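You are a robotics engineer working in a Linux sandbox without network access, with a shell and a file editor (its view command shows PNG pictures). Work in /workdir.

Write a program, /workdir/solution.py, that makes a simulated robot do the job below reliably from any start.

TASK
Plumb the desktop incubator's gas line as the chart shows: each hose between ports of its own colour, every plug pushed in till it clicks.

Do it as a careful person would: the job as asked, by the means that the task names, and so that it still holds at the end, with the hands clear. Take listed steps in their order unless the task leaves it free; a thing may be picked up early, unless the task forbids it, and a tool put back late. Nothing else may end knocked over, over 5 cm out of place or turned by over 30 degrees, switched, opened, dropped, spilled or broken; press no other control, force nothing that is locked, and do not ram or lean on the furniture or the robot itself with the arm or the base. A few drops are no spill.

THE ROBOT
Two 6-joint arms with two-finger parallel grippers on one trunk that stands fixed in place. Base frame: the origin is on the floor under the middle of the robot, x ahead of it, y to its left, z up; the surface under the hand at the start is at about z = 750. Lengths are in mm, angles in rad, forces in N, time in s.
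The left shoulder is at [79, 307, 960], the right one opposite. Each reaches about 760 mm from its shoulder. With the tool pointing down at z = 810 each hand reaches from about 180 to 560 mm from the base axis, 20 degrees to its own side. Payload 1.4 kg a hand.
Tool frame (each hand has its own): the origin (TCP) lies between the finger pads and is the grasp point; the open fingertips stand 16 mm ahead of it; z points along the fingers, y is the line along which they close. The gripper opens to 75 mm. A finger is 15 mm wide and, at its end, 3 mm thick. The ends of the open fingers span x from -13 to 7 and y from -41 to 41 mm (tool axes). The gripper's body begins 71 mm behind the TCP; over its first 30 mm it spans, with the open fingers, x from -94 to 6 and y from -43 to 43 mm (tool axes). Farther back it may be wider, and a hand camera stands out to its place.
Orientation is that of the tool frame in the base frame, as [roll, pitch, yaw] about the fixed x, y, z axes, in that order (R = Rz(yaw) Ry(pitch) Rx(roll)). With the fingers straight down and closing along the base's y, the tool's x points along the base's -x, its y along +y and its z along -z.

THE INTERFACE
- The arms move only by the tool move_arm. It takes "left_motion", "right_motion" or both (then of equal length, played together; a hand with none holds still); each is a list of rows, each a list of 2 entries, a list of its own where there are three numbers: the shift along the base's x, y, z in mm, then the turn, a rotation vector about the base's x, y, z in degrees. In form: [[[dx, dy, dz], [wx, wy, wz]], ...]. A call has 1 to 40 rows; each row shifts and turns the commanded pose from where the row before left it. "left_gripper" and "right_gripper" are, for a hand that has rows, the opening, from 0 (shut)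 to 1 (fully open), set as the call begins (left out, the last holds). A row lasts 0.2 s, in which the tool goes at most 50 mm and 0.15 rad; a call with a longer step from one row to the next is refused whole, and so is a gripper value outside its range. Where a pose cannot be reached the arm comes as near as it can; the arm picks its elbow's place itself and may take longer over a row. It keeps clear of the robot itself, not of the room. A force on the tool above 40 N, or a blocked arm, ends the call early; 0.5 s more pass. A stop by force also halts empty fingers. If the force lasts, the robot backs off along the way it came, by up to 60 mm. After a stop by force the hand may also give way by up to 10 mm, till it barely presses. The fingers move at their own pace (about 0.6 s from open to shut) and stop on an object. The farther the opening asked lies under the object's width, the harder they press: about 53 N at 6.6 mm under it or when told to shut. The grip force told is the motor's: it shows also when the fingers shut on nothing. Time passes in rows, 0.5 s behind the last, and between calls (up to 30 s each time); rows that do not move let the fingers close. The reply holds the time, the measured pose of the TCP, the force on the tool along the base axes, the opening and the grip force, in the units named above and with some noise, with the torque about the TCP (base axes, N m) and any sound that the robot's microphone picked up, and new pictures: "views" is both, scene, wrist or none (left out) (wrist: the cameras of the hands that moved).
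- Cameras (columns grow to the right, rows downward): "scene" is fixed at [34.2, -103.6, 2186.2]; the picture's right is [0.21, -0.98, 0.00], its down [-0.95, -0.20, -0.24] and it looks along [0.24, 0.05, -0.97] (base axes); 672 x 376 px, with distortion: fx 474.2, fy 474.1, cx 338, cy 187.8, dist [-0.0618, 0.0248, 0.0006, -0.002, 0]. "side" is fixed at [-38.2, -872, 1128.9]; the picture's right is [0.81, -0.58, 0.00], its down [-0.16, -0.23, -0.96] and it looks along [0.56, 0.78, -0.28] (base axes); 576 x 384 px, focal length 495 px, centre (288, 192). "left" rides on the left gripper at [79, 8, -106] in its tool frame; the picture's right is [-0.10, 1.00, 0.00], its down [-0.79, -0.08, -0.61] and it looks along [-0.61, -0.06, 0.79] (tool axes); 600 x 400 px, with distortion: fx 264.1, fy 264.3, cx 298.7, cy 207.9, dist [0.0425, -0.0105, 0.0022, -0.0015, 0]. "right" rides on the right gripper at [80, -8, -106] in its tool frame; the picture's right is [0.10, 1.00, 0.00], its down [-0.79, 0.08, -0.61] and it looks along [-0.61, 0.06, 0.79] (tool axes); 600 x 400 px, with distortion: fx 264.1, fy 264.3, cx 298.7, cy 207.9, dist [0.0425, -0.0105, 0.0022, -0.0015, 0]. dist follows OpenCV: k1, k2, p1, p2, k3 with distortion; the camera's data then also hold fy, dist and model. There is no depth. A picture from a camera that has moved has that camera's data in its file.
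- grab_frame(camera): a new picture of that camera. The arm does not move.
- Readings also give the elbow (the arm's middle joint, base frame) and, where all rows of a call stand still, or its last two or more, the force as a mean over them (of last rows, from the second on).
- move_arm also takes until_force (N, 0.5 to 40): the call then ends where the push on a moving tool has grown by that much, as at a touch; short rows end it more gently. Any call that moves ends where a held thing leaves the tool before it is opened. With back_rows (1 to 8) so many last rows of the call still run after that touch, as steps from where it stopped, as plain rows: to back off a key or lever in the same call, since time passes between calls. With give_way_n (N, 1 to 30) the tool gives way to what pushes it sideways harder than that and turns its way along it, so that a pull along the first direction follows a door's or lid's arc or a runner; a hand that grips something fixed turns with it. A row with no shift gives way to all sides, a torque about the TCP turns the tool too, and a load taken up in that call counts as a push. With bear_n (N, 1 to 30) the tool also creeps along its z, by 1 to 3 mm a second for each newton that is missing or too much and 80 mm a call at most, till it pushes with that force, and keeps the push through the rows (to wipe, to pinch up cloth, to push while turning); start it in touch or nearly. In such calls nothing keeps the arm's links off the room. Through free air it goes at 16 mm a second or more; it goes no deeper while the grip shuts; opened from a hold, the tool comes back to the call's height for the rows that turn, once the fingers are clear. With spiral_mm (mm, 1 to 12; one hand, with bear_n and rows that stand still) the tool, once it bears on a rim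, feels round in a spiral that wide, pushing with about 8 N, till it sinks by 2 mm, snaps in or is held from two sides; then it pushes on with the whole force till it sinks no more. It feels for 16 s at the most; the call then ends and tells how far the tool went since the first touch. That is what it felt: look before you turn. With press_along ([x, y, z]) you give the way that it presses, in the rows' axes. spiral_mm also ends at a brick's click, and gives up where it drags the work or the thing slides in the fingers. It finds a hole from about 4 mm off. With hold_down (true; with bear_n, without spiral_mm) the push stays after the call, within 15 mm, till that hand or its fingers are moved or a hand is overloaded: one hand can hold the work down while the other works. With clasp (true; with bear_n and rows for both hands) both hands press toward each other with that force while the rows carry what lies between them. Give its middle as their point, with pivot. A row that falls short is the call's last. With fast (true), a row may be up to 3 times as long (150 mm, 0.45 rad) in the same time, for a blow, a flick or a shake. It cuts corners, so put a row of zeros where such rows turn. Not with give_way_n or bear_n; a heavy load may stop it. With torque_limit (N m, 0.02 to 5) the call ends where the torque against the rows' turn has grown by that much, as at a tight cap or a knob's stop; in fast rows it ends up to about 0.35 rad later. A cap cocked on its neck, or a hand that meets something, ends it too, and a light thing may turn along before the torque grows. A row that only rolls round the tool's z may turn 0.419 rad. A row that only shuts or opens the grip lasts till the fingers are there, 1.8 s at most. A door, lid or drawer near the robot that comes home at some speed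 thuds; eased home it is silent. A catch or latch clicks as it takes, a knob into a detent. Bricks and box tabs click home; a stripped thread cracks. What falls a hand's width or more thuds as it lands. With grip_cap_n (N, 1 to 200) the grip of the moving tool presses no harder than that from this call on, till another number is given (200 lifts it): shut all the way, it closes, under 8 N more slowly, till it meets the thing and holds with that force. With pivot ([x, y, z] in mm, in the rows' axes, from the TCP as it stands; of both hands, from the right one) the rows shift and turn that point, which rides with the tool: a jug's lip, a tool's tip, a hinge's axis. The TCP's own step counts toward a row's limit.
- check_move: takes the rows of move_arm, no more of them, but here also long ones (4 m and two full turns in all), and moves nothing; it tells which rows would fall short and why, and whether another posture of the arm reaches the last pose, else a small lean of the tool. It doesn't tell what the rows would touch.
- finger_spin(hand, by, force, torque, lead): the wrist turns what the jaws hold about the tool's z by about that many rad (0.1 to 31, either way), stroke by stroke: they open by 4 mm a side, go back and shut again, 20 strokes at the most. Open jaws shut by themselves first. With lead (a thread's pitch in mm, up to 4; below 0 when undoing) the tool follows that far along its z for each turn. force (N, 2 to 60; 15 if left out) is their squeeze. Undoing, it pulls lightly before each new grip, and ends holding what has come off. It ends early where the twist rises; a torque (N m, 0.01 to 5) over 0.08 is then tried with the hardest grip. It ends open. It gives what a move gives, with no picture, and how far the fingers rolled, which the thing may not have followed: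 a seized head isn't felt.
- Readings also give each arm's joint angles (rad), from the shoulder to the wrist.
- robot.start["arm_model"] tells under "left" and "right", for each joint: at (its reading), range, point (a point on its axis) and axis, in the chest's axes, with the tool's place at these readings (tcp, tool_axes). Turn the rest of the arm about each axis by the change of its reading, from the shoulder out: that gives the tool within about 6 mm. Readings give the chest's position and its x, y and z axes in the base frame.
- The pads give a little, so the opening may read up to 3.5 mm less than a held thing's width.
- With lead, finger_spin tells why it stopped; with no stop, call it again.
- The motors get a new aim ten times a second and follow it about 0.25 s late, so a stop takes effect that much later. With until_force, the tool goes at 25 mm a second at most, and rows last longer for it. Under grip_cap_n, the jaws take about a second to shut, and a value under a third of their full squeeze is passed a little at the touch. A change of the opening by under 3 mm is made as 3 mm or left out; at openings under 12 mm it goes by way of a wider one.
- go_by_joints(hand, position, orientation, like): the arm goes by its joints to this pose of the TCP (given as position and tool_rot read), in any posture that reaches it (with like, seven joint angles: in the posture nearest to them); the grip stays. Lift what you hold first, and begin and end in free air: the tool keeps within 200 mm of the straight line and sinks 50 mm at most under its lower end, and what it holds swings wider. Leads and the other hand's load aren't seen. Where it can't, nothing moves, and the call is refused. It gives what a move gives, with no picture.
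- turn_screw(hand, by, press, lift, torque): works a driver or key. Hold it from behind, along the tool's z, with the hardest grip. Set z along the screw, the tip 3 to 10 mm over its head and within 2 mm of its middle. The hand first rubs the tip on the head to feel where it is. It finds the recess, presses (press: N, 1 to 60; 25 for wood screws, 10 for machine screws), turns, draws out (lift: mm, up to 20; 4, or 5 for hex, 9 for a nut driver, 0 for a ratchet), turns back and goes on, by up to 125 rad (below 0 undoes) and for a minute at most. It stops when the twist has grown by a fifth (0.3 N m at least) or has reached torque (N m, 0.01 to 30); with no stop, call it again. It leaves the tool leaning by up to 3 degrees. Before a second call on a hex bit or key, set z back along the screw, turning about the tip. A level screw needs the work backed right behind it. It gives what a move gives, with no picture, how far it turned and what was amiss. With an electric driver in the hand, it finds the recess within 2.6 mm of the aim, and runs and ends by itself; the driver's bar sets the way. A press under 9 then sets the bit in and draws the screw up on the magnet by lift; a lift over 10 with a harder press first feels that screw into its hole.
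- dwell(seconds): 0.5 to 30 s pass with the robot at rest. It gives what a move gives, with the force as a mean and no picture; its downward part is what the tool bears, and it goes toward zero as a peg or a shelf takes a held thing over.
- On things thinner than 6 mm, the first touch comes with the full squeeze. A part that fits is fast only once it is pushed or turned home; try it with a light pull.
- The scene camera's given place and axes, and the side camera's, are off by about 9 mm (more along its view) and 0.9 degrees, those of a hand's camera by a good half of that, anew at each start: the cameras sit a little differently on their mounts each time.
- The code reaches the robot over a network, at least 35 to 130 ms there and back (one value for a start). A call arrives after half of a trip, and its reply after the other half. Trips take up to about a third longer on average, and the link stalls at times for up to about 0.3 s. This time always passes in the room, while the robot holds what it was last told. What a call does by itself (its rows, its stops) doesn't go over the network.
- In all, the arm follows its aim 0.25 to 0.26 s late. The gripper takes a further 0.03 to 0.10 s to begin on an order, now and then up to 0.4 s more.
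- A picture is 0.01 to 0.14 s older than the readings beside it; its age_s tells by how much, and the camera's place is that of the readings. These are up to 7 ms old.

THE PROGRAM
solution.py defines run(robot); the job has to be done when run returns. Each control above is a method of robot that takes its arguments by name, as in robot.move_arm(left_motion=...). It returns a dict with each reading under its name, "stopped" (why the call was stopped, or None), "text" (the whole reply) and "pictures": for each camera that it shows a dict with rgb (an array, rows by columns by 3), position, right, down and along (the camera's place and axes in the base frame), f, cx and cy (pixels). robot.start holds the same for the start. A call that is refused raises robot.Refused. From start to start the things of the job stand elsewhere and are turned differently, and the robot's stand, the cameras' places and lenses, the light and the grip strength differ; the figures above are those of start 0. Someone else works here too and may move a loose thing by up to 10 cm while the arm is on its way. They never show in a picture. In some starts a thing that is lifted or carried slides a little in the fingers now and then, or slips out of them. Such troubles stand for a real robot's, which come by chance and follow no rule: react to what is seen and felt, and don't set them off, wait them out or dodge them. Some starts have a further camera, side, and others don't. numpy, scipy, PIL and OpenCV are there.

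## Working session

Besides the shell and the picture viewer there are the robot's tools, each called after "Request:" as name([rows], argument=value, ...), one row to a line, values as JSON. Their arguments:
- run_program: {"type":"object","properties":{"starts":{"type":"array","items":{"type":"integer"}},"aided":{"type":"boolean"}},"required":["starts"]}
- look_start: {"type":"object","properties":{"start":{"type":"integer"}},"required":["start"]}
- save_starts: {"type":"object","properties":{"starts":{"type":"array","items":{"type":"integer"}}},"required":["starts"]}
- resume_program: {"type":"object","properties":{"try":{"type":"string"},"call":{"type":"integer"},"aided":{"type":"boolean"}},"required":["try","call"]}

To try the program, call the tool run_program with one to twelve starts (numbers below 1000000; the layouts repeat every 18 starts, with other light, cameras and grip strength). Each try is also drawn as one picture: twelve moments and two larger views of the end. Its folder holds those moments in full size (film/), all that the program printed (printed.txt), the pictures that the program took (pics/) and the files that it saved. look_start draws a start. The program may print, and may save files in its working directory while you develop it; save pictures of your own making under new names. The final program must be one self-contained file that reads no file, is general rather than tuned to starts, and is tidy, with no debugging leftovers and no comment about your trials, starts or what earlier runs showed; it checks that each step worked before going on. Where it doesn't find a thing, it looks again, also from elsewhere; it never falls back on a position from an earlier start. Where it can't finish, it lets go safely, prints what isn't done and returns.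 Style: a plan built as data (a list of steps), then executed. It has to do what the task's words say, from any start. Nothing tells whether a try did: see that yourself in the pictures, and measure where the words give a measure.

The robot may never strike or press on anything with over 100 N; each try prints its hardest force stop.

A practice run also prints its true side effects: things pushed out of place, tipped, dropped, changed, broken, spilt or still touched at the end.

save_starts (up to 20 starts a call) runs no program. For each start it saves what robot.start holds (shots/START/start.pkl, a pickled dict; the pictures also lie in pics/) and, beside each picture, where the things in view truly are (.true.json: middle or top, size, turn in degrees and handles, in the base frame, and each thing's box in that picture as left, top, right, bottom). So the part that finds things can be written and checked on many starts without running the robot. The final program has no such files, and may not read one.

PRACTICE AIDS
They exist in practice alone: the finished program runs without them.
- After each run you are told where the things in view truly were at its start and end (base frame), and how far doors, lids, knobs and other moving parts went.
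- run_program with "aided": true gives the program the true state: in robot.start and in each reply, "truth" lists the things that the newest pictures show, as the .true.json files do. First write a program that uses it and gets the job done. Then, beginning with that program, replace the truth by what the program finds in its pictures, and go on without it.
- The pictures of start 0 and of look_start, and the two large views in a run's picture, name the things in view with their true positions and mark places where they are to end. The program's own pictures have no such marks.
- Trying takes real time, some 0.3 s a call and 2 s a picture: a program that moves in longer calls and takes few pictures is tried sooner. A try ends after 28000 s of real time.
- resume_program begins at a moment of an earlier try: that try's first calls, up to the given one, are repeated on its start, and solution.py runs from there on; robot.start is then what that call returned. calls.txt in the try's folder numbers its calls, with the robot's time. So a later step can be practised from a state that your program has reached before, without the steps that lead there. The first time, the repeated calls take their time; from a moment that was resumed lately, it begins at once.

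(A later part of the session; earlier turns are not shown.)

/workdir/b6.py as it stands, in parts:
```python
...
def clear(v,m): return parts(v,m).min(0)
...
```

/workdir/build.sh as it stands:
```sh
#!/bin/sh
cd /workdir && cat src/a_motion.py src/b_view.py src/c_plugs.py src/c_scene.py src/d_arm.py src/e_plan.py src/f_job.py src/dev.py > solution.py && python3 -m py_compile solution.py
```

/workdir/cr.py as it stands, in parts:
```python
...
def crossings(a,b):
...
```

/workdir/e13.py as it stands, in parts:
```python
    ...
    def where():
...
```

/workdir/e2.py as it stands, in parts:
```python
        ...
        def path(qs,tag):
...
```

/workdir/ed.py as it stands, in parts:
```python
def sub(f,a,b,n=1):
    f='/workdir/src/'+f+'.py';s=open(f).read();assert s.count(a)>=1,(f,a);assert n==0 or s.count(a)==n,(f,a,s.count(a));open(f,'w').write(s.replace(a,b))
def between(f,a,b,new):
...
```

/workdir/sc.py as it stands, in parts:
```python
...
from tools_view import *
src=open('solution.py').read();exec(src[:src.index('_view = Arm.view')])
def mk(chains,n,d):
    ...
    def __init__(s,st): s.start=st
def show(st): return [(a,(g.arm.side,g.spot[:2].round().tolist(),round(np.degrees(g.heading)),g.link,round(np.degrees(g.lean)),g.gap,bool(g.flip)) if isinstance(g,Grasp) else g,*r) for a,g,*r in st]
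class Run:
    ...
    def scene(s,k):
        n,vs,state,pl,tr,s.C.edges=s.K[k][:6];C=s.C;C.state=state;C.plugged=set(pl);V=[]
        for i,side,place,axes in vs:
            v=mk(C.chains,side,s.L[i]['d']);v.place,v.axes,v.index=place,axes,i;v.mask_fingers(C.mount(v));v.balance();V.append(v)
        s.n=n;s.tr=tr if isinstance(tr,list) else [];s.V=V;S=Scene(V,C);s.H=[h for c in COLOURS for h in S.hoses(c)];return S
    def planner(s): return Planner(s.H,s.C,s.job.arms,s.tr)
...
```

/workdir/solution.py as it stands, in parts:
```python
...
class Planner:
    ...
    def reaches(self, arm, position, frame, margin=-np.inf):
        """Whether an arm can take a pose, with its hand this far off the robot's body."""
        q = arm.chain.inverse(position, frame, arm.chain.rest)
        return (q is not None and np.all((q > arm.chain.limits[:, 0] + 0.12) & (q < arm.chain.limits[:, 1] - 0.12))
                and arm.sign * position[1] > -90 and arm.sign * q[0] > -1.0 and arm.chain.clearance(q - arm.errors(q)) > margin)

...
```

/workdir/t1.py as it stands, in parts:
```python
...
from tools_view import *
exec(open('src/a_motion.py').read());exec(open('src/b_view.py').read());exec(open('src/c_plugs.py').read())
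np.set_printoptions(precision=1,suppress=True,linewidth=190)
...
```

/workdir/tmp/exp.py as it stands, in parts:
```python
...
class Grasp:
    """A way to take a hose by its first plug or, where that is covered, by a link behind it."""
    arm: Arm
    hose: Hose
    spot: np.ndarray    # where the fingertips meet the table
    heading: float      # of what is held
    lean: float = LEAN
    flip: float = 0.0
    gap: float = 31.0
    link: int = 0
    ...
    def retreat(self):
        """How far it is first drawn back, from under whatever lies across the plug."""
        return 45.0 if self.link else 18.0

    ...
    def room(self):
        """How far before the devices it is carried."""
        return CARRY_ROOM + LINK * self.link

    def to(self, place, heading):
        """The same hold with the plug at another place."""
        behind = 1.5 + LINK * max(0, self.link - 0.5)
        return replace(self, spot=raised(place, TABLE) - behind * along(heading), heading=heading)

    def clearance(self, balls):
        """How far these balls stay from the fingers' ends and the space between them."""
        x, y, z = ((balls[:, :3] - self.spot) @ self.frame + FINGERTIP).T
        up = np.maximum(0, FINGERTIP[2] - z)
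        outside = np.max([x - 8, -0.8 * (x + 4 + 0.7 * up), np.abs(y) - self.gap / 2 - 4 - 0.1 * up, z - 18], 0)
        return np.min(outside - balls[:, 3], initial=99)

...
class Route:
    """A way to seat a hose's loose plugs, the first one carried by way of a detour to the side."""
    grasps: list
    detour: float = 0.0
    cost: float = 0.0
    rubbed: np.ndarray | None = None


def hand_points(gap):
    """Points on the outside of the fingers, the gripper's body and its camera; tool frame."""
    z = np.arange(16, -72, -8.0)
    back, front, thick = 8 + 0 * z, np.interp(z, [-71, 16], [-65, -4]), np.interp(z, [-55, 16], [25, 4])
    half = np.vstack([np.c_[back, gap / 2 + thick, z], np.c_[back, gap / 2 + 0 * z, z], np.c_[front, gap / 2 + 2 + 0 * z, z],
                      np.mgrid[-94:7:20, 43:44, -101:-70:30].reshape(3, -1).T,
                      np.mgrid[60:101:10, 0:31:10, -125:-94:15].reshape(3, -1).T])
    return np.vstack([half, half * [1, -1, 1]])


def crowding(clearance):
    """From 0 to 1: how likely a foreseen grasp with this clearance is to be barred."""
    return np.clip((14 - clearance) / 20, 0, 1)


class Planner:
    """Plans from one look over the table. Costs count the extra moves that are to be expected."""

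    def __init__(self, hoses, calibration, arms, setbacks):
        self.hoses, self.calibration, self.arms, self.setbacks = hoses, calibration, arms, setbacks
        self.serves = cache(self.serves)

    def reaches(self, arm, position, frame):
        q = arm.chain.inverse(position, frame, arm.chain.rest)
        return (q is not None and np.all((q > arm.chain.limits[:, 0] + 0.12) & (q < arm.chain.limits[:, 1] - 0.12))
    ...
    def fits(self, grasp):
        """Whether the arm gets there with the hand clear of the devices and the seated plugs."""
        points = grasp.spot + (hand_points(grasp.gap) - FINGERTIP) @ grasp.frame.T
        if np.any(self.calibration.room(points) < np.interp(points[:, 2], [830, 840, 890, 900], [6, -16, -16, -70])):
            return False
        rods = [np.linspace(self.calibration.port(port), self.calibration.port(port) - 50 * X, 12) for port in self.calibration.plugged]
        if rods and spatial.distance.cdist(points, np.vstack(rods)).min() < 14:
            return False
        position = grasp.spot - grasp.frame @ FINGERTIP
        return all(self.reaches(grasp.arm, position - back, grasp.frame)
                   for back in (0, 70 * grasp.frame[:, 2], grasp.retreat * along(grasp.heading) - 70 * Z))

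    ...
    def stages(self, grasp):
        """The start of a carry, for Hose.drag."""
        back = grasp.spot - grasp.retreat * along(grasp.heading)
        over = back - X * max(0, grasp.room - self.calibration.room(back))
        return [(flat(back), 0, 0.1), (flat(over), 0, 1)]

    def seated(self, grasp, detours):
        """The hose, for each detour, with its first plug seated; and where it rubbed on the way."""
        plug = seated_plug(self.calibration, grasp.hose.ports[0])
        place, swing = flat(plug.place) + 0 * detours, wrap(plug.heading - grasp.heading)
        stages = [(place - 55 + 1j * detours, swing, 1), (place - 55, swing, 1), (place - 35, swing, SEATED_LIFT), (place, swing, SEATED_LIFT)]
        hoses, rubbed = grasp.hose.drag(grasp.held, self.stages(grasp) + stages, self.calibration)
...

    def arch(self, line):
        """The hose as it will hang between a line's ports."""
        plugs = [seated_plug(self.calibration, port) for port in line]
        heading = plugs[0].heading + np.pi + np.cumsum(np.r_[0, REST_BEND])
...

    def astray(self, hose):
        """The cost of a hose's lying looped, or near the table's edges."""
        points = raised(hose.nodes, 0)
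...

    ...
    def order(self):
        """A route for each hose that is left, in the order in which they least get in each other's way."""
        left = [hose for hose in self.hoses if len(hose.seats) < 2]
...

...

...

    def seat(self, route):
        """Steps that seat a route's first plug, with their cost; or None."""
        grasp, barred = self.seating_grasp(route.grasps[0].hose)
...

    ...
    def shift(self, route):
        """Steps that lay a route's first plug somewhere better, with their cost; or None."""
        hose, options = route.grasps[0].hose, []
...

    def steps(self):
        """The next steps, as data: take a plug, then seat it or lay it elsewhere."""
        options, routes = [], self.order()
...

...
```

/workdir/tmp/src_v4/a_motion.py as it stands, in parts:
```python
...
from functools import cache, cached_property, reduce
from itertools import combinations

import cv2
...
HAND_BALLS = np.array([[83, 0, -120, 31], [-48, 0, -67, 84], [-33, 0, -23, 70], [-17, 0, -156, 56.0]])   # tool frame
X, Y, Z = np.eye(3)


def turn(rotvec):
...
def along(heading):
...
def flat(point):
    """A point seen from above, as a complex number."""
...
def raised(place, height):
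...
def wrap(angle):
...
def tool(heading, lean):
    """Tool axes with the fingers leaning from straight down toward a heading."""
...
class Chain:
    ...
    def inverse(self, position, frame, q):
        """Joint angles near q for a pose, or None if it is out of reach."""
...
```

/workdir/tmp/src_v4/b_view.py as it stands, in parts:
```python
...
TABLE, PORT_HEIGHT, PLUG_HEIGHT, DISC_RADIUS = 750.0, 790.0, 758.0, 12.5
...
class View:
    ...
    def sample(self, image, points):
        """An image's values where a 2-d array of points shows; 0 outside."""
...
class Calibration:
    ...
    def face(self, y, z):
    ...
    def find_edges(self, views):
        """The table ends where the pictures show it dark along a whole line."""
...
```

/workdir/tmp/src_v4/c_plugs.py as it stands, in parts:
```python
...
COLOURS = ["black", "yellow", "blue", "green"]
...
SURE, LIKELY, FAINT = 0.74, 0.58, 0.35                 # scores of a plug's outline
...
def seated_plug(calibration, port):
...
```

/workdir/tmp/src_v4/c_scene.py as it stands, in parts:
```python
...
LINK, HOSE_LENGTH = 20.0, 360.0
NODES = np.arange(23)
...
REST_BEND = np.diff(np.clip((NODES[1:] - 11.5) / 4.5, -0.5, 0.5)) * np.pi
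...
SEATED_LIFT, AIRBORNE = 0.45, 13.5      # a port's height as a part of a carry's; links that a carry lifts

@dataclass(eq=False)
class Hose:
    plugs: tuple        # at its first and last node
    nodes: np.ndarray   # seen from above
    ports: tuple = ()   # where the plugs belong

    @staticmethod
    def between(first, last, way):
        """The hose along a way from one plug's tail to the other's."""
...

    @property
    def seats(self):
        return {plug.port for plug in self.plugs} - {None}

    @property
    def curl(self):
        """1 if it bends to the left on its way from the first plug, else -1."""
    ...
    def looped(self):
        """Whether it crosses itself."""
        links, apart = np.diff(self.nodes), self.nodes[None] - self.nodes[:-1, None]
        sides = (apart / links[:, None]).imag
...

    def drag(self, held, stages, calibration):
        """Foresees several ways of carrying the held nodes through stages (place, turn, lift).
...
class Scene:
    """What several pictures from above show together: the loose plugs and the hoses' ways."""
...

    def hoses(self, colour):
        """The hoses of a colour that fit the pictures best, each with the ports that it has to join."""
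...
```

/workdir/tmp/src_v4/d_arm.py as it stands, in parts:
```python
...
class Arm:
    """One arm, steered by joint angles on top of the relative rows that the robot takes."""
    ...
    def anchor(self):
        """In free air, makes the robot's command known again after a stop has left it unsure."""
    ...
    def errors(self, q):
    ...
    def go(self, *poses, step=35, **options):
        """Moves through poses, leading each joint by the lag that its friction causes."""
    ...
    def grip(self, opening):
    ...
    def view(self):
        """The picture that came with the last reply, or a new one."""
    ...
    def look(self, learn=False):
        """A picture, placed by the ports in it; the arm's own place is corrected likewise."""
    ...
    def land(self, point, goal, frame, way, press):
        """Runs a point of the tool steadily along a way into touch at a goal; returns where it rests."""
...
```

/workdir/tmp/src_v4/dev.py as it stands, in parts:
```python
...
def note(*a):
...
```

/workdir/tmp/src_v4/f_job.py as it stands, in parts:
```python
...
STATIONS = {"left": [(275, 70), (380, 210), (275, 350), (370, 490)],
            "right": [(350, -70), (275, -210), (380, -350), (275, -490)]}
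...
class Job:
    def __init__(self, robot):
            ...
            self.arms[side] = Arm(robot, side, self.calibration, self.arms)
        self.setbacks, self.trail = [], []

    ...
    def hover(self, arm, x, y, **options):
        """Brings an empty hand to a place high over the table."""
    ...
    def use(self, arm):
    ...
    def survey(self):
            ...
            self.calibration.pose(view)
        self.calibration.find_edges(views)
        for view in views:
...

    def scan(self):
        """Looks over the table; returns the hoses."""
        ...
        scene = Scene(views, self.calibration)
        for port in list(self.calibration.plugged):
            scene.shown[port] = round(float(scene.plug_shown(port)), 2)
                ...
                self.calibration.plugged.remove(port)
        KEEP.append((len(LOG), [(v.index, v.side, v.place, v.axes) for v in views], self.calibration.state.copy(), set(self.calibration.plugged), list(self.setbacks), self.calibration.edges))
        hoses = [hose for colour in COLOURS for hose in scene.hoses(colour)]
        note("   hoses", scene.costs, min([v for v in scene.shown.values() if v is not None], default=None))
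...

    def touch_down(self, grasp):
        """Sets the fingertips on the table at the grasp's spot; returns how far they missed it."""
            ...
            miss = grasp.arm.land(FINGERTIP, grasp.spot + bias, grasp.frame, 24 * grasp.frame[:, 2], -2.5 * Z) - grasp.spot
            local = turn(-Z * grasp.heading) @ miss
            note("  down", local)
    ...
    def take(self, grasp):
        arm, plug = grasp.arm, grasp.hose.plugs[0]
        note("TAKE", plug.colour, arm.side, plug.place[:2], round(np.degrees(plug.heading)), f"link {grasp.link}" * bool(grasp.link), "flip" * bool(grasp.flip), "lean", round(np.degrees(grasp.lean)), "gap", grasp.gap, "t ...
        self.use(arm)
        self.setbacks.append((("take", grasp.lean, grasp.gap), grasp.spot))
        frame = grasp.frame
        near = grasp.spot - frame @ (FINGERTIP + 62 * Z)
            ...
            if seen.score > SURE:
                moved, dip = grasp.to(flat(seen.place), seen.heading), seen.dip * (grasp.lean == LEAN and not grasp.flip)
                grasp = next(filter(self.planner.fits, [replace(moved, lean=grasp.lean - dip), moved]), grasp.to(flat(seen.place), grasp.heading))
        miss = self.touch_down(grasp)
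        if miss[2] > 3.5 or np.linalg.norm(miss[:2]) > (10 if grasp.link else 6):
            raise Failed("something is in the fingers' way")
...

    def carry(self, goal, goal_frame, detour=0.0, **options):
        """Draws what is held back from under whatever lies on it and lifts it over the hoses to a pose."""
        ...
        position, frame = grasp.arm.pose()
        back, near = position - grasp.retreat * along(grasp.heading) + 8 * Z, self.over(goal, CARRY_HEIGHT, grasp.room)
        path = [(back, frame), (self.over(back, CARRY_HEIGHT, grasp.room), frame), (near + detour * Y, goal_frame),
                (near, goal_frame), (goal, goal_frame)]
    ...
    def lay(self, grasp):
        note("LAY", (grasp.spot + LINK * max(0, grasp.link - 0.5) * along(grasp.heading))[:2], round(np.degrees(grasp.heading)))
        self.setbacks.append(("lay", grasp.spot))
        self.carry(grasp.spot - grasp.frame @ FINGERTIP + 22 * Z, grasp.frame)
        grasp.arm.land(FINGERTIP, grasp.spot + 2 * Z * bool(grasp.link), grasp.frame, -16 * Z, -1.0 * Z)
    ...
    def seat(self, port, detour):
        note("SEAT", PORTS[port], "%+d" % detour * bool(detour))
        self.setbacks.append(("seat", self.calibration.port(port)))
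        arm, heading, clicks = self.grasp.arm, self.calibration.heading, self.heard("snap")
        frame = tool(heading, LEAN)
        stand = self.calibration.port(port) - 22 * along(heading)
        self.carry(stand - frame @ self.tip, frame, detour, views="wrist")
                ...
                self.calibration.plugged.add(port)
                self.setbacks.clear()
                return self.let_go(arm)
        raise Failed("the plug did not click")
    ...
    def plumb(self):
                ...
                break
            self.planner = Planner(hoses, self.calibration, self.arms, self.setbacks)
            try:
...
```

```bash
cd /workdir && cat > src/e_plan.py <<'E'


# ---------------------------------------------------------------- planning

LEAN, LOW_LEAN = np.radians([32, 37])   # keep the gripper off the devices and its camera off the table
FINGERTIP = np.array([6, 0, 16.0])      # tool frame
CARRY_HEIGHT, CARRY_ROOM = 838.0, 75.0  # things are carried this high, and this far before the devices
SKEW, PARTING_HEIGHT = 0.45, 10.0
ENTRIES = [complex(-back, aside) for back in (24, 45) for aside in (0, -7, 7, -14, 14, -22, 22)]


def crowding(clearance):
    """From 0 to 1: how likely a foreseen grasp with this clearance is to be barred."""
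    return np.clip((14 - clearance) / 20, 0, 1)


def hanging(balls):
    """Which balls are hose that hangs high enough to be pushed aside."""
    return (balls[:, 2] > TABLE + PARTING_HEIGHT + 5) & (balls[:, 3] < 3)


@dataclass
class Grasp:
    """A way to take a hose by its first plug or, where that is covered, by a link behind it."""
    arm: Arm
    hose: Hose
    spot: np.ndarray    # where the fingertips meet the table
    heading: float      # of what is held, once the fingers are shut
    link: int = 0
    skew: float = 0.0   # how far the shutting fingers turn it
    lean: float = LEAN
    flip: float = 0.0
    gap: float = 31.0
    entry: complex = 0  # if set, the fingers come down shut there, and part the hanging hoses as they open

    @staticmethod
    def of(arm, hose, link=0, skew=0.0, **manner):
        held = hose.nodes[[link, link + 1] if link else [0, 2]]
        heading = np.angle(held[0] - held[1]) + skew
        return Grasp(arm, hose, raised(held.mean(), TABLE) - 1.5 * along(heading), heading, link, skew, **manner)

    @property
    def manner(self):
        return self.arm, self.link, self.skew, self.lean, self.flip, self.gap, bool(self.entry)

    @property
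    def frame(self):
        return tool(self.heading + self.flip, self.lean)

    @property
    def held(self):
        return [self.link, self.link + 1] if self.link else [0, 1, 2]

    @property
    def retreat(self):
        """How far it is first drawn back, from under whatever lies across the plug."""
        return 45.0 if self.link else 18.0

    @property
    def room(self):
        """How far before the devices it is carried."""
        return min(CARRY_ROOM + LINK * self.link, 170.0)

    def to(self, place, heading):
        """The same hold with the plug at another place."""
        behind = 1.5 + LINK * max(0, self.link - 0.5)
        return replace(self, spot=raised(place, TABLE) - behind * along(heading), heading=heading)

    def beside(self, offset):
        """A place at the height for parting hoses, ahead of the spot and to its left."""
        return self.spot + raised(offset * np.exp(1j * self.heading), PARTING_HEIGHT)

    def clearance(self, balls):
        """How far these balls stay from the fingers' ends and the space between them."""
        if self.entry:
            plain = replace(self, entry=0)
            return min(plain.clearance(balls[~hanging(balls)]),
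                       replace(plain, spot=self.beside(self.entry), gap=0).clearance(balls[hanging(balls)]))
        x, y, z = ((balls[:, :3] - self.spot) @ self.frame + FINGERTIP).T
        up = np.maximum(0, FINGERTIP[2] - z)
        outside = np.max([x - 8, -0.8 * (x + 4 + 0.7 * up), np.abs(y) - (self.gap / 2 + 4 + 0.1 * up if self.gap else 2), z - 18], 0)
        return np.min(outside - balls[:, 3], initial=99)

    def hindrance(self, balls):
        """The cost of these balls to a grasp that is only foreseen."""
        return max(crowding(self.clearance(balls[~hanging(balls)])), 0.35 * crowding(self.clearance(balls[hanging(balls)])))

    def own_balls(self):
        return self.hose.balls((self.link - 1.5, self.link + 4) if self.link else (0, 6))


@dataclass
class Route:
    """A way to seat a hose's loose plugs, the first one carried by way of a detour to the side."""
    grasps: list
    detour: float = 0.0
    cost: float = 0.0
    rubbed: np.ndarray | None = None

    @property
    def hose(self):
        return self.grasps[0].hose


def hand_points(gap):
    """Points on the outside of the fingers, the gripper's body and its camera; tool frame."""
    z = np.arange(16, -72, -8.0)
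    back, front, thick = 8 + 0 * z, np.interp(z, [-71, 16], [-65, -4]), np.interp(z, [-55, 16], [25, 4])
    half = np.vstack([np.c_[back, gap / 2 + thick, z], np.c_[back, gap / 2 + 0 * z, z], np.c_[front, gap / 2 + 2 + 0 * z, z],
                      np.c_[front, 4 + 0 * z, z], np.mgrid[-94:7:20, 43:44, -101:-70:30].reshape(3, -1).T,
                      np.mgrid[60:101:10, 0:31:10, -125:-94:15].reshape(3, -1).T])
    return np.vstack([half, half * [1, -1, 1]])


class Planner:
    """Plans from one look over the table. Costs count the extra moves that are to be expected."""

    def __init__(self, hoses, calibration, arms, history):
        self.hoses, self.calibration, self.arms, self.history = hoses, calibration, arms, history
        self.random = np.random.default_rng(len(history))
        self.serves, self.others = cache(self.serves), cache(self.others)

    def reaches(self, arm, position, frame, margin=-np.inf):
        """Whether an arm can take a pose, with its hand this far off the robot's body."""
        q = arm.chain.inverse(position, frame, arm.chain.rest) if arm.sign * position[1] > -90 else None
        return (q is not None and np.all((q > arm.chain.limits[:, 0] + 0.12) & (q < arm.chain.limits[:, 1] - 0.12))
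                and arm.sign * q[0] > -1.0 and arm.chain.clearance(q - arm.errors(q)) > margin)

    def serves(self, arm, port):
        return self.reaches(arm, self.calibration.port(port) - 25 * X + 8 * Z, tool(self.calibration.heading, LEAN))

    def fits(self, grasp):
        """Whether the arm gets there with the hand clear of the devices and the seated plugs."""
        points = grasp.spot + (hand_points(grasp.gap) - FINGERTIP) @ grasp.frame.T
        if np.any(self.calibration.room(points) < np.interp(points[:, 2], [830, 840, 890, 900], [6, -16, -16, -70])):
            return False
        back = np.arange(0, 41, 4)
        for port in self.calibration.plugged:
            if np.any(spatial.distance.cdist(points, self.calibration.port(port) - np.outer(back, X)) < np.where(back < 25, 13, 7)):
                return False
        position = grasp.spot - grasp.frame @ FINGERTIP
        entry = grasp.spot - grasp.beside(grasp.entry)
        return all(self.reaches(grasp.arm, position - back, grasp.frame, margin) for back, margin in (
            (0, 18), (entry + 25 * grasp.frame[:, 2], 12), (70 * grasp.frame[:, 2], -25), (grasp.retreat * along(grasp.heading) - 70 * Z, -60)))

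    def ceiling(self, grasp):
        """How high a hose lets this hold be carried, if it is seated at its far end."""
        behind = grasp.spot - 1.5 * LINK * along(grasp.heading)
        places = np.array([behind, behind - X * max(0, grasp.room - self.calibration.room(grasp.spot))])
        spare = (0.85 * LINK * (17 - grasp.link)) ** 2 - np.abs(flat(places) - grasp.hose.nodes[19]).max() ** 2
        return PORT_HEIGHT + max(0, spare) ** 0.5 if grasp.hose.seats else TABLE + 150

    def others(self, line):
        return np.vstack([np.zeros((0, 4))] + [other.balls() for other in self.hoses if other.line != line])

    def earlier(self, action, hose):
        """The grasps and goals of the earlier plans of this kind for a hose's first plug."""
        return [(grasp, goal) for (_, grasp), (kind, goal, _) in filter(None, self.history)
                if kind == action and grasp.hose.ports == hose.ports]

    def snag(self, hose, other, link=0, under=None):
        """The cost of carrying a hose's first end toward its port while another lies across it at these links."""
        under = [at for at, line in hose.under if line == other.line] if under is None else under
        near = np.clip((link + 14 - min((at for at in under if at > link + 1), default=99)) / 6, 0, 1)
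        if not near or len(other.seats) < 2:
            return 0.8 * near
        way = np.array([hose.nodes[link + 1], flat(self.calibration.port(hose.ports[0])) - 50])
        return near * max((0.5 + (1 - at) * abs(way[1] - way[0]) / 120 for at, _ in crossings(way, other.nodes)), default=0.1)

    def risk(self, grasp, action):
        """The cost of making a grasp now, which grows with each time that the like was done in vain."""
        clearance = grasp.clearance(np.vstack([self.others(grasp.hose.line), grasp.own_balls()]))
        repeats = sum(0.15 + (np.linalg.norm(old.spot - grasp.spot) < 25) * (0.15 + 0.3 * (old.manner == grasp.manner))
                      for old, _ in self.earlier(action, grasp.hose) if abs(old.link - grasp.link) < 2)
        return (np.clip((5 - clearance) / 5, 0, 3) + repeats + 0.06 * grasp.link + 0.15 * (20 < grasp.gap < 30) + 0.1 * (grasp.lean != LEAN)
                + 0.25 * bool(grasp.skew) + 0.05 * bool(grasp.flip) + abs(grasp.entry) / 150 - 1e-5 * grasp.arm.sign * grasp.spot[1])

    def grasps(self, hose, arms, action):
        """Yields the ways to take a hose's first end for an action, from the best on: (cost, grasp)."""
        leans, flips, links = ((LEAN, LOW_LEAN), [0.0], ()) if action == "seat" else ((LEAN, LOW_LEAN, LEAN / 2, 0.0), (0.0, np.pi), range(3, 10))
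        manners = [dict(lean=lean, gap=gap, skew=skew) for lean in leans if hose.plugs[0].score >= LIKELY
                   for gap, skew in ((31, 0), (26, 0), (38, SKEW), (38, -SKEW))]
        manners += [dict(link=link, lean=lean, gap=20) for lean in (LEAN, 0.0) for link in links]
        snags = {link: sum(self.snag(hose, other, link) for other in self.hoses) / (1 + len(hose.seats)) for link in (0, *links)}
        rated = []
        for plain in (Grasp.of(arm, hose, flip=flip, **manner) for arm in arms for flip in flips for manner in manners):
            entries = ENTRIES * int(plain.clearance(np.vstack([self.others(hose.line), plain.own_balls()])) < 5)
            options = [replace(plain, entry=entry) for entry in [0] + entries]
            rated.append(min(((self.risk(grasp, action) + snags[grasp.link], grasp) for grasp in options), key=first))
        return (entry for entry in sorted(rated, key=first) if self.fits(entry[1]))

    def servers(self, hose):
        return [arm for arm in self.arms.values() if self.serves(arm, hose.ports[0])]

    def prospect(self, hose):
        """The cost of getting at the first plug of a foreseen hose to seat it, other hoses apart; and the grasp."""
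        plain = Grasp.of(None, hose)
        manners = [(0, {}), (0.3, dict(lean=LOW_LEAN)), (0.3, dict(skew=-np.copysign(SKEW, plain.heading)))]
        barred = next((cost for cost, manner in manners for arm in self.servers(hose) if self.fits(Grasp.of(arm, hose, **manner))), 1)
        return max(barred, plain.hindrance(plain.own_balls())), plain

    def stages(self, grasp):
        """The start of a carry, for Hose.drag."""
        back = grasp.spot - grasp.retreat * along(grasp.heading)
        over = back - X * max(0, grasp.room - self.calibration.room(back))
        return [(flat(back), grasp.skew, 0.1), (flat(over), grasp.skew, 1)]

    def seated(self, hose, detours):
        """The hose, for each detour, with its first plug seated; and where it rubbed on the way."""
        grasp, plug = Grasp.of(None, hose), seated_plug(self.calibration, hose.ports[0])
        place, swing = flat(plug.place) + 0 * detours, wrap(plug.heading - grasp.heading)
        stages = [(place - 55 + 1j * detours, swing, 1), (place - 55, swing, 1), (place - 35, swing, SEATED_LIFT), (place, swing, SEATED_LIFT)]
        hoses, rubbed = hose.drag(grasp.held, self.stages(grasp) + stages, self.calibration)
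        return [replace(hose, plugs=(plug, hose.plugs[1])) for hose in hoses], rubbed

    def arch(self, line):
        """The hose as it will hang between a line's ports."""
        plugs = [seated_plug(self.calibration, port) for port in line]
        heading = plugs[0].heading + np.pi + np.cumsum(np.r_[0, REST_BEND])
        nodes = flat(plugs[0].place) + LINK * np.cumsum(np.r_[np.exp(1j * plugs[0].heading), np.exp(1j * heading)])
        return self.seated(Hose((plugs[0], replace(plugs[1], port=None)), nodes, line).reversed(), np.zeros(1))[0][0]

    def astray(self, hose):
        """The cost of a hose's lying looped, or near the table's edges."""
        inside = self.calibration.inside(raised(hose.nodes, 0))
        return 0.8 * hose.looped + max(0, 10 - inside.min()) / 30 + max(0, 35 - inside[[1, -2]].min()) / 15

    def routes(self, hose):
        routes = []
        for end in (hose, hose.reversed()):
            if end.plugs[0].port is None:
                cost, grasp = next(self.grasps(replace(end, under=()), self.servers(end), "seat"), (1, None))
                cost, grasps = min(cost, 1), [Grasp.of(None, end)]
                if end.seats:
                    return [Route(grasps, cost=cost)]
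                stand = self.calibration.port(end.ports[0]) - CARRY_ROOM * X
                detours = np.array([0.0] + [aside for aside in (-100, -50, 50, 100) if grasp and self.reaches(
                    grasp.arm, np.r_[stand[0], stand[1] + aside, CARRY_HEIGHT], tool(0, LEAN))])
                for detour, after, rubbed in zip(detours, *self.seated(end, detours)):
                    extra, second = self.prospect(after.reversed())
                    routes.append(Route(grasps + [second], detour, cost + extra + self.astray(after) + abs(detour) / 500, rubbed))
        return routes

    def clash(self, route, other):
        """What it costs a route that another hose lies as it does now."""
        cost = sum(grasp.hindrance(other.balls()) + self.snag(route.hose.reversed(), other) / 2 for grasp in route.grasps[1:])
        if len(other.seats) < 2:
            cost += 0.8 * len(other.seats)
            if route.rubbed is not None:
                cost += 0.5 * crowding(np.abs(route.rubbed[:, None] - other.nodes).min() - 12)
        return cost + min(1.2, self.snag(route.hose, other) / (1 + len(route.hose.seats)))

    def cover(self, route, arch):
        """What it costs a route that another hose is seated first, and comes to lie over it."""
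        ends = [(0.5, route.hose)] if route.hose.seats else [(1, route.hose), (0.5, route.hose.reversed())]
        snags = sum(weight * self.snag(end, arch, under=[at for at, _ in crossings(end.nodes, arch.nodes)]) for weight, end in ends)
        return sum(grasp.hindrance(arch.balls()) for grasp in route.grasps) + min(1.2, snags)

    def order(self):
        """A route for each hose that is left, in the order in which they least get in each other's way."""
        arches = {hose: self.arch(hose.line) for hose in self.hoses if len(hose.seats) < 2}
        rated = {hose: [(route, route.cost + sum(self.clash(route, other) for other in self.hoses if other not in arches),
                         {other: (self.clash(route, other), self.cover(route, arch)) for other, arch in arches.items() if other is not hose})
                        for route in self.routes(hose)] for hose in arches}

        @cache
        def best(rest):
            options = []
            for hose in rest:
                later, routes = best(tuple(other for other in rest if other is not hose))
                for route, cost, clashes in rated[hose]:
                    cost += sum(costs[other not in rest] for other, costs in clashes.items())
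                    options.append((cost + 0.97 * later, [replace(route, cost=cost)] + routes))
            return min(options, key=first, default=(0, []))

        return best(tuple(arches))[1]

    def seat(self, route):
        """Steps that seat a route's first plug, with their cost; or None."""
        return next(((cost, [("take", grasp), ("seat", route.hose.ports[0], route.detour)])
                     for cost, grasp in self.grasps(route.hose, self.servers(route.hose), "seat")), None)

    def targets(self, grasp):
        """Yields holds, drawn by chance, in which the hand can lay down what it carries."""
        others, grasp = self.others(grasp.hose.line), replace(grasp, entry=0, gap=min(grasp.gap, 31))
        low, high = sorted([self.calibration.port(grasp.hose.ports[0])[1], grasp.hose.nodes[1].imag])
        for _ in range(1500):
            room, heading = self.random.triangular([50, -1.3], [70, 0], [220, 1.3])
            pose = flat(self.calibration.face(np.float64(self.random.uniform(low - 110, high + 110)), 0)) - room, heading
            target = grasp.to(*pose)
            if (self.ceiling(target) > CARRY_HEIGHT - 3 and target.clearance(others) > (-9 if grasp.link else 0)
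                    and Grasp.of(None, grasp.hose).to(*pose).clearance(others) > 3 and self.fits(target)):
                yield pose[0], target

    def lay(self, grasp):
        """The step that lays the held plug where it is best seated from, with its cost; or None."""
        hose, found = grasp.hose, list(islice(self.targets(grasp), 120))
        if not found:
            return None
        place = np.array([flat(target.spot + 1.5 * along(target.heading)) for _, target in found])
        swing = wrap(np.array([target.heading for _, target in found]) - grasp.heading) + grasp.skew
        over = place - np.maximum(0, grasp.room - self.calibration.room(raised(place, 0)))
        outcomes, _ = hose.drag(grasp.held, self.stages(grasp) + [(over, swing, 1), (place, swing, 0)], self.calibration)
        options = []
        for (aim, target), laid in zip(found, outcomes):
            plug = replace(Grasp.of(None, laid), gap=39)
            cost = (2 * plug.hindrance(self.others(hose.line)) + self.astray(laid) + abs(laid.nodes[1] - aim) / 60
                    + abs(laid.nodes[1] - flat(self.calibration.port(hose.ports[0])) + 80) / 400 + abs(plug.heading) / 4
                    + sum(0.4 * (np.linalg.norm(old.spot - target.spot) < 25) for _, old in self.earlier("lay", hose)))
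            options.append((cost, target, laid))
        cost, target = min(((cost + 1.5 * self.prospect(laid)[0], target) for cost, target, laid in sorted(options, key=first)[:40]), key=first)
        height = min(TABLE + 27 * grasp.link - 30, self.ceiling(grasp), self.ceiling(target))     # the plug droops from a link
        return cost, ("lay", target, max(height, CARRY_HEIGHT))

    def shift(self, route):
        """Steps that lay a route's first plug somewhere better, with their cost; or None."""
        options = []
        for arm in self.arms.values():
            kinds, usable = set(), 0
            for risk, grasp in self.grasps(route.hose, [arm], "lay"):
                if (grasp.link, grasp.flip) not in kinds and (found := self.lay(grasp)):
                    options.append((0.45 + risk + 0.3 * found[0], [("take", grasp), found[1]]))
                    usable += 1
                kinds.add((grasp.link, grasp.flip))
                if usable == 2:
                    break
        return min(options, key=first, default=None)

    def steps(self):
        """The next steps, as data: take a plug, then seat it or lay it elsewhere."""
        options, routes = [], self.order()
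        note("   order", " ".join(f"{r.hose.ports[0]}{'%+d' % r.detour * bool(r.detour)}:{r.cost:.1f}" for r in routes))
        for rank, route in enumerate(routes):
            if any(cost < 0.5 + 0.8 * rank for cost, _ in options):
                break
            found = [self.seat(route)]
            if not found[0] or found[0][0] > 0.5:
                found.append(self.shift(route))
            options += [(cost + 0.8 * rank, steps) for cost, steps in filter(None, found)]
        note("   costs", [(steps[1][0], round(float(cost), 2)) for cost, steps in options])
        return min(options, key=first, default=(0, []))[1]
E
cat > tmp/p1.py <<'E'
import sys; sys.path.insert(0,'/workdir')
from ed import *
sub('a_motion.py','from itertools import combinations\n','from itertools import combinations, islice\nfrom operator import itemgetter\n')
sub('a_motion.py','X, Y, Z = np.eye(3)\n','X, Y, Z = np.eye(3)\nfirst = itemgetter(0)\n')
sub('c_scene.py','''@dataclass(eq=False)
class Hose:''','''def crossings(one, other):
    """Where two chains of places cross: (links along the one, links along the other)."""
    links, across, apart = np.diff(one)[:, None], np.diff(other), other[:-1] - one[:-1, None]
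    s, t = ((apart.conj() * way).imag / ((links.conj() * across).imag + 1e-9) for way in (across, links))
    return [(i + s[i, j], j + t[i, j]) for i, j in np.argwhere((s >= 0) & (s < 1) & (t >= 0) & (t < 1))]


@dataclass(eq=False)
class Hose:''')
sub('c_scene.py','''    ports: tuple = ()   # where the plugs belong
''','''    ports: tuple = ()   # where the plugs belong
    under: tuple = ()   # where others lie across it: (links from the first node, their line)
''')
sub('c_scene.py','''    @property
    def seats(self):''','''    @property
    def line(self):
        return tuple(sorted(self.ports))

    @property
    def seats(self):''')
between('c_scene.py','        links, apart = np.diff(self.nodes), self.nodes[None]','    def drag(','''        return any(abs(here - there) > 2 for here, there in crossings(self.nodes, self.nodes))

    def reversed(self):
        return Hose(self.plugs[::-1], self.nodes[::-1], self.ports[::-1], tuple((22 - at, line) for at, line in self.under))

    def height(self, at):
        """How high its seated plugs hold it, so many links from its first node."""
        lifts = [np.interp(links, [3, 11], [PORT_HEIGHT, TABLE]) for plug, links in zip(self.plugs, (at, 22 - at)) if plug.port is not None]
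        return reduce(np.maximum, lifts, TABLE)

    def balls(self, skip=(0, 0)):
        """Balls (x, y, z, radius) that stand for it, but for those between two nodes."""
        at = np.arange(0, 22.1, 0.25)
        at = at[(at < skip[0]) | (at >= skip[1])]
        radius = np.interp(at, [0, 0.5, 1.5, 2, 20, 20.5, 21.5, 22], [5, 8, 8, 2.5, 2.5, 8, 8, 5])
        return np.c_[raised(np.interp(at, NODES, self.nodes), np.maximum(TABLE + radius, self.height(at))), radius]

''')
sub('c_scene.py','''    def hoses(self, colour):''','''    def coloured(self, colour):''')
open('/workdir/src/c_scene.py','a').write('''
    def unbroken(self, hose, at, height):
        """How fully a hose's colour shows all along a short stretch, in the nearest pictures."""
        stretch = np.interp(at + np.linspace(-0.5, 0.5, 21), NODES, hose.nodes)
        points = raised(stretch[:, None] + 1j * np.exp(1j * np.angle(stretch[-1] - stretch[0])) * np.arange(-6, 7), height)
        views = sorted(self.views, key=lambda entry: np.linalg.norm(entry[0].place - points[0, 0]))
        shown = [view.sample(images, points)[..., COLOURS.index(hose.plugs[0].colour)] for view, images in views
                 if view.sample(view.free, points).min() > 0.99]
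        return np.mean([ndimage.uniform_filter1d(values, 4).max(1).min() for values in shown[:3]] or 0)

    def hoses(self):
        """All the hoses, each with the places where another lies, or may lie, across it."""
        hoses = [hose for colour in COLOURS for hose in self.coloured(colour)]
        for one, other in combinations(hoses, 2):
            for here, there in crossings(one.nodes, other.nodes):
                height = max(one.height(here), other.height(there), TABLE + 6)
                lead = self.unbroken(one, here, height) - self.unbroken(other, there, height) + (one.height(here) - other.height(there)) / 60
                one.under += ((here, other.line),) * int(lead < 0.15)
                other.under += ((there, one.line),) * int(lead > -0.15)
        return hoses
''')
E
cat ed.py; python3 tmp/p1.py; sed -n 25,62p src/c_scene.py
```

```text
def sub(f,a,b,n=1):
    f='/workdir/src/'+f+'.py';s=open(f).read();assert s.count(a)>=1,(f,a);assert n==0 or s.count(a)==n,(f,a,s.count(a));open(f,'w').write(s.replace(a,b))
def between(f,a,b,new):
    f='/workdir/src/'+f+'.py';s=open(f).read();assert s.count(a)==1,(a,s.count(a));i=s.index(a);j=s.index(b,i+len(a)) if b else len(s);open(f,'w').write(s[:i]+new+s[j:])
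        middle = np.interp(np.linspace(0, len(way) - 1, 19), np.arange(len(way)), way)
        ends = [flat(plug.tail) + LINK * np.exp(1j * plug.heading) * np.array([1, 2]) for plug in (first, last)]
        return Hose((first, last), np.r_[ends[0][::-1], middle, ends[1]])

    @property
    def seats(self):
        return {plug.port for plug in self.plugs} - {None}

    @property
    def curl(self):
        """1 if it bends to the left on its way from the first plug, else -1."""
        links = np.diff(self.nodes[6:17])
        return np.copysign(1, np.angle(links[1:] / links[:-1]).sum())

    @property
    def looped(self):
        """Whether it crosses itself."""
        links, apart = np.diff(self.nodes), self.nodes[None] - self.nodes[:-1, None]
        sides = (apart / links[:, None]).imag
        parts = np.triu(sides[:, 1:] * sides[:, :-1] < 0, 2) | np.tril(sides[:, 1:] * sides[:, :-1] < 0, -2)
        return bool((parts & parts.T).any())

    def reversed(self):
        return Hose(self.plugs[::-1], self.nodes[::-1], self.ports[::-1])

    def balls(self, skip=(0, 0)):
        """Balls (x, y, z, radius) that stand for it, but for those between two nodes."""
        at = np.arange(0, 22.1, 0.25)
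        at = at[(at < skip[0]) | (at >= skip[1])]
        radius = np.interp(at, [0, 0.5, 1.5, 2, 20, 20.5, 21.5, 22], [5, 8, 8, 2.5, 2.5, 8, 8, 5])
        height = TABLE + radius
        for plug, links in zip(self.plugs, (at, 22 - at)):
            if plug.port is not None:
                height = np.maximum(height, np.interp(links, [3, 11], [PORT_HEIGHT, TABLE]))
                radius = radius + 8 * (links < 2)
        return np.c_[raised(np.interp(at, NODES, self.nodes), height), radius]

    def drag(self, held, stages, calibration):Traceback (most recent call last):
  File "/workdir/tmp/p1.py", line 3, in <module>
    sub('a_motion.py','from itertools import combinations\n','from itertools import combinations, islice\nfrom operator import itemgetter\n')
    ~~~^^^^^^^^^^^^^^^^^^^^^^^^^^^^^^^^^^^^^^^^^^^^^^^^^^^^^^^^^^^^^^^^^^^^^^^^^^^^^^^^^^^^^^^^^^^^^^^^^^^^^^^^^^^^^^^^^^^^^^^^^^^^^^^^^^^^^^
  File "/workdir/ed.py", line 2, in sub
    f='/workdir/src/'+f+'.py';s=open(f).read();assert s.count(a)>=1,(f,a);assert n==0 or s.count(a)==n,(f,a,s.count(a));open(f,'w').write(s.replace(a,b))
                                ~~~~^^^
FileNotFoundError: [Errno 2] No such file or directory: '/workdir/src/a_motion.py.py'
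```

```bash
cd /workdir && sed -i "s/'a_motion.py'/'a_motion'/; s/'c_scene.py'/'c_scene'/; s/first = itemgetter/by_cost = itemgetter/" tmp/p1.py && python3 tmp/p1.py && sed -i 's/key=first/key=by_cost/g' src/e_plan.py && cat > tmp/p2.py <<'E'
import sys; sys.path.insert(0,'/workdir')
from ed import *
J='f_job'
sub(J,'self.setbacks, self.trail = [], []','self.history, self.trail = [], []           # the plans that have not seated their plug yet; the way carried')
sub(J,'self.calibration.find_edges(views)','self.calibration.find_edges(views + self.look_over())')
between(J,'    def scan(self):','        for port in list','''    def look_over(self, elsewhere=0):
        """Pictures from all along the table."""
        views = []
        for arm in sorted(self.arms.values(), key=lambda arm: arm is not self.busy):
            for x, y in STATIONS[arm.side][::1 if arm is self.busy else -1]:
                self.use(arm)
                self.hover(arm, 650 - x if elsewhere % 2 else x, y - 25 * arm.sign * (elsewhere // 2 % 2), grip=0.0, views="wrist")
                views.append(arm.look())
                arm.anchor()
        return views

    def scan(self):
        """Looks over the table, from elsewhere after each look that gave no plan; returns the hoses."""
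        views = self.look_over(self.history.count([]))
        scene = Scene(views, self.calibration)
''')
sub(J,'list(self.setbacks)','slim(self.history)')
sub(J,'hoses = [hose for colour in COLOURS for hose in scene.hoses(colour)]','hoses = scene.hoses()')
between(J,'    def touch_down(self, grasp):','            local = turn','''    def part(self, grasp):
        """Comes down with shut fingers beside the hoses that hang over a spot, and gets there beneath them."""
        arm, frame = grasp.arm, grasp.frame
        entry, behind = (grasp.beside(offset) - frame @ FINGERTIP for offset in (grasp.entry, grasp.entry.real))
        arm.grip(0)
        arm.go((entry - 50 * frame[:, 2], frame), (entry, frame), (behind, frame), step=8)
        note("  part", turn(-Z * grasp.heading) @ (arm.pose()[0] - behind))
        arm.grip(grasp.gap / 75)
        arm.go((grasp.spot - frame @ (FINGERTIP + 12 * Z), frame), step=6, views="wrist")

    def touch_down(self, grasp):
        """Sets the fingertips on the table at the grasp's spot; returns how far they missed it."""
        bias, way = np.zeros(3), (12 if grasp.entry else 24) * grasp.frame[:, 2]
        for _ in range(3):
            miss = grasp.arm.land(FINGERTIP, grasp.spot + bias, grasp.frame, way, -2.5 * Z) - grasp.spot
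''')
sub(J,'''        self.setbacks.append((("take", grasp.lean, grasp.gap), grasp.spot))
''','')
sub(J,'''"gap", grasp.gap, "t",''','''"gap", float(grasp.gap), f"skew {grasp.skew}" * bool(grasp.skew), f"entry {grasp.entry}" * bool(grasp.entry), "t",''')
sub(J,'''grasp.to(flat(seen.place), seen.heading), seen.dip * (grasp.lean == LEAN and not grasp.flip)''','''grasp.to(flat(seen.place), seen.heading + grasp.skew), seen.dip * (grasp.lean >= LEAN and not grasp.flip)''')
sub(J,'''        miss = self.touch_down(grasp)
''','''        if grasp.entry:
            self.part(grasp)
        miss = self.touch_down(grasp)
''')
sub(J,'def carry(self, goal, goal_frame, detour=0.0, **options):','def carry(self, goal, goal_frame, detour=0.0, height=CARRY_HEIGHT, **options):')
sub(J,'self.over(goal, CARRY_HEIGHT, grasp.room)','self.over(goal, height, grasp.room)')
sub(J,'self.over(back, CARRY_HEIGHT, grasp.room)','self.over(back, height, grasp.room)')
sub(J,'def lay(self, grasp):','def lay(self, grasp, height):')
sub(J,'''round(np.degrees(grasp.heading)))
        self.setbacks.append(("lay", grasp.spot))
''','''round(np.degrees(grasp.heading)), f"h{height - TABLE:.0f}" * int(height > CARRY_HEIGHT))
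''')
sub(J,'+ 22 * Z, grasp.frame)','+ 22 * Z, grasp.frame, height=height)')
sub(J,'''        self.setbacks.append(("seat", self.calibration.port(port)))
''','')
sub(J,'        frame = tool(heading, LEAN)\n','        frame = tool(heading, max(LEAN, self.grasp.lean))\n')
sub(J,'                self.setbacks.clear()\n','                self.history = [plan for plan in self.history if plan and plan[0][1].hose.ports[0] != port]\n')
between(J,'            self.planner = Planner(hoses','                    getattr','''            self.planner = Planner(hoses, self.calibration, self.arms, self.history)
            self.history.append(self.planner.steps())
            if self.history.count([]) > 4:
                break
            try:
                for action, *arguments in self.history[-1]:
''')
sub('dev','_view = Arm.view','''def _g(g): return (g.arm.side, g.hose.ports, *[getattr(g, k) for k in list(Grasp.__dataclass_fields__)[2:]]) if isinstance(g, Grasp) else g
def slim(history): return [[(a, _g(g), *r) for a, g, *r in plan] for plan in history]
def fat(history, arms): return [[(a, Grasp(arms[g[0]], Hose((), None, g[1]), *g[2:]) if isinstance(g, tuple) else g, *r) for a, g, *r in plan] for plan in history if isinstance(plan, list)]
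_view = Arm.view''')
E
python3 tmp/p2.py && ./build.sh && sed -i 's/s.H=\[h for c in COLOURS for h in S.hoses(c)\]/s.H=S.hoses()/; s/s.tr=tr if isinstance(tr,list) else \[\]/s.tr=fat(tr,s.job.arms)/; s/g.gap,bool(g.flip))/g.gap,"flip"*bool(g.flip),g.skew or "",g.entry or "")/' sc.py && time python3 sc.py 024_start35 0 14 18 22 25 -p; python3 sc.py 024_start29 0 4 6 7 12 21 -p;  python3 sc.py 024_start25 0 4 12 15 18 26 -p
```

```text
0 {'black': [3, 3], 'yellow': [4], 'blue': [4, 5], 'green': [3, 8]} 12.3 5.0 [('take', ('left', [427.0, 426.0], -16, 0, 32, 31, '', '', '')), ('seat', 0, np.float64(0.0))]
[-1]    order 0:-0.0 2:1.0 5-50:0.1 6:0.3 9-100:1.0 13:0.4 7-50:1.0
[-1]    costs [('seat', -0.0)]
14 {'black': [3, 3], 'yellow': [5], 'blue': [3, 2], 'green': [2, 3]} 8.7 0.5 [('take', ('right', [397.0, -314.0], -48, 0, 32, 31, '', '', '')), ('seat', 12, 0.0)]
[-1]    order 12:-0.0 7-50:0.7
[-1]    costs [('seat', -0.0)]
18 {'black': [4, 4], 'yellow': [8], 'blue': [4, 2], 'green': [2, 3]} 5.5 13.4 [('take', ('right', [404.0, 81.0], 51, 4, 32, 20, '', '', (-24-7j))), ('lay', ('right', [371.0, -29.0], 6, 4, 32, 20, '', '', ''), 838.0)]
[-1]    order 7:1.3
[-1]    costs [('seat', 2.21), ('lay', 0.88)]
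22 {'black': [3, 3], 'yellow': [6], 'blue': [4, 2], 'green': [3, 3]} 6.6 5.4 [('take', ('left', [439.0, 79.0], 21, 0, 32, 31, '', '', (-24+0j))), ('seat', 4, 0.0)]
[-1]    order 4:0.6
[-1]    costs [('seat', 0.62), ('lay', 1.17)]
25 {'black': [3, 3], 'yellow': [6], 'blue': [3, 2], 'green': [3, 3]} 7.0 3.3 [('take', ('left', [448.0, -1.0], -5, 0, 32, 38, '', -0.45, (-24+0j))), ('seat', 4, 0.0)]
[-1]    order 4:0.8
[-1]    costs [('seat', 0.85), ('lay', 1.12)]
0 {'black': [7, 4], 'yellow': [5], 'blue': [5, 4], 'green': [4, 6]} 7.1 2.7 [('take', ('left', [461.0, 332.0], 22, 0, 32, 31, '', '', '')), ('seat', 1, np.float64(0.0))]
[-1]    order 1:-0.0 13:-0.0 10:-0.0 2:1.5 5-100:0.4 9:1.5 7+50:2.7
[-1]    costs [('seat', -0.0)]
4 {'black': [3, 7], 'yellow': [5], 'blue': [4, 6], 'green': [3, 7]} 7.4 2.5 [('take', ('right', [429.0, -428.0], 27, 0, 32, 31, '', '', '')), ('seat', 9, np.float64(0.0))]
[-1]    order 9:0.5 11:0.9 2:1.5 5-100:0.5 7+50:2.4
[-1]    costs [('seat', -0.0)]
6 {'black': [3, 7], 'yellow': [5], 'blue': [2, 5], 'green': [3, 7]} 7.6 1.9 [('take', ('right', [412.0, -247.0], 11, 0, 32, 31, '', '', '')), ('seat', 11, np.float64(0.0))]
[-1]    order 11:0.7 2:1.5 5-100:0.5 7+100:2.4
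[-1]    costs [('seat', 0.1)]
7 {'black': [3, 7], 'yellow': [5], 'blue': [3, 5], 'green': [3, 7]} 8.1 11.2 [('take', ('right', [426.0, -252.0], 38, 4, 32, 20, '', '', '')), ('lay', ('right', [360.0, -308.0], 23, 4, 32, 20, '', '', ''), 838.0)]
[-1]    order 11:1.5 2:1.5 5-100:0.5 7+100:2.4
[-1]    costs [('lay', 0.8)]
12 {'black': [3, 7], 'yellow': [5], 'blue': [3, 5], 'green': [3, 5]} 11.0 2.9 [('take', ('right', [481.0, -302.0], -4, 0, 37, 31, '', '', '')), ('seat', 11, 0.0)]
[-1]    order 11:0.1 2:1.5 5-100:0.5 7+50:2.4
[-1]    costs [('seat', 0.15)]
21 {'black': [3, 7], 'yellow': [7], 'blue': [3, 2], 'green': [3, 5]} 12.0 1.4 [('take', ('left', [454.0, 161.0], 51, 0, 32, 26, '', '', '')), ('seat', 7, 0.0)]
[-1]    order 7:0.4 2+100:4.3
[-1]    costs [('seat', 0.43)]
0 {'black': [4, 8], 'yellow': [6], 'blue': [6, 5], 'green': [9, 10]} 12.0 5.9 [('take', ('left', [467.0, 520.0], -14, 0, 32, 31, '', '', '')), ('seat', 0, np.float64(0.0))]
[-1]    order 0:-0.0 13:-0.0 10:0.9 9:-0.0 7+50:0.6 2:1.0 5-50:0.4
[-1]    costs [('seat', -0.01)]
4 {'black': [4, 7], 'yellow': [5], 'blue': [4, 4], 'green': [12, 9]} 7.7 2.6 [('take', ('right', [447.0, -50.0], -24, 0, 32, 31, '', '', '')), ('seat', 10, np.float64(0.0))]
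[-1]    order 10:0.9 9:-0.0 7+50:0.6 2:1.0 5-50:0.3
[-1]    costs [('seat', -0.0)]
12 {'black': [3, 4], 'yellow': [5], 'blue': [2, 32], 'green': [5, 4]} 6.0 21.0 [('take', ('left', [378.0, 158.0], 67, 0, 32, 31, '', '', '')), ('seat', 8, np.float64(50.0))]
[-1]    order 8+50:1.6 7-50:1.6
[-1]    costs [('seat', 1.54), ('lay', 1.75), ('seat', 1.76), ('lay', 1.56)]
15 {'black': [4, 4], 'yellow': [5], 'blue': [5, 2], 'green': [6, 3]} 8.0 7.7 [('take', ('left', [372.0, 63.0], -28, 6, 32, 20, '', '', '')), ('lay', ('left', [379.0, 115.0], -42, 6, 32, 20, '', '', ''), 838.0)]
[-1]    order 8:1.1 7-50:1.6
[-1]    costs [('seat', 1.12), ('lay', 0.94)]
18 {'black': [3, 4], 'yellow': [5], 'blue': [5, 3], 'green': [5, 3]} 5.6 0.8 [('take', ('left', [442.0, 146.0], 56, 0, 32, 31, '', '', (-24+7j))), ('seat', 8, 0.0)]
[-1]    order 8:0.2 7-50:1.6
[-1]    costs [('seat', 0.17)]
26 {'black': [3, 3], 'yellow': [4], 'blue': [3, 7], 'green': [6, 3]} 7.3 1.8 [('take', ('left', [432.0, 269.0], 42, 0, 32, 31, '', '', '')), ('seat', 4, 0.0)]
[-1]    order 8:2.4 4:-0.0
[-1]    costs [('seat', 1.57), ('lay', 1.43), ('seat', 0.8)]
real	1m9.194s
user	1m8.399s
sys	0m0.920s
```

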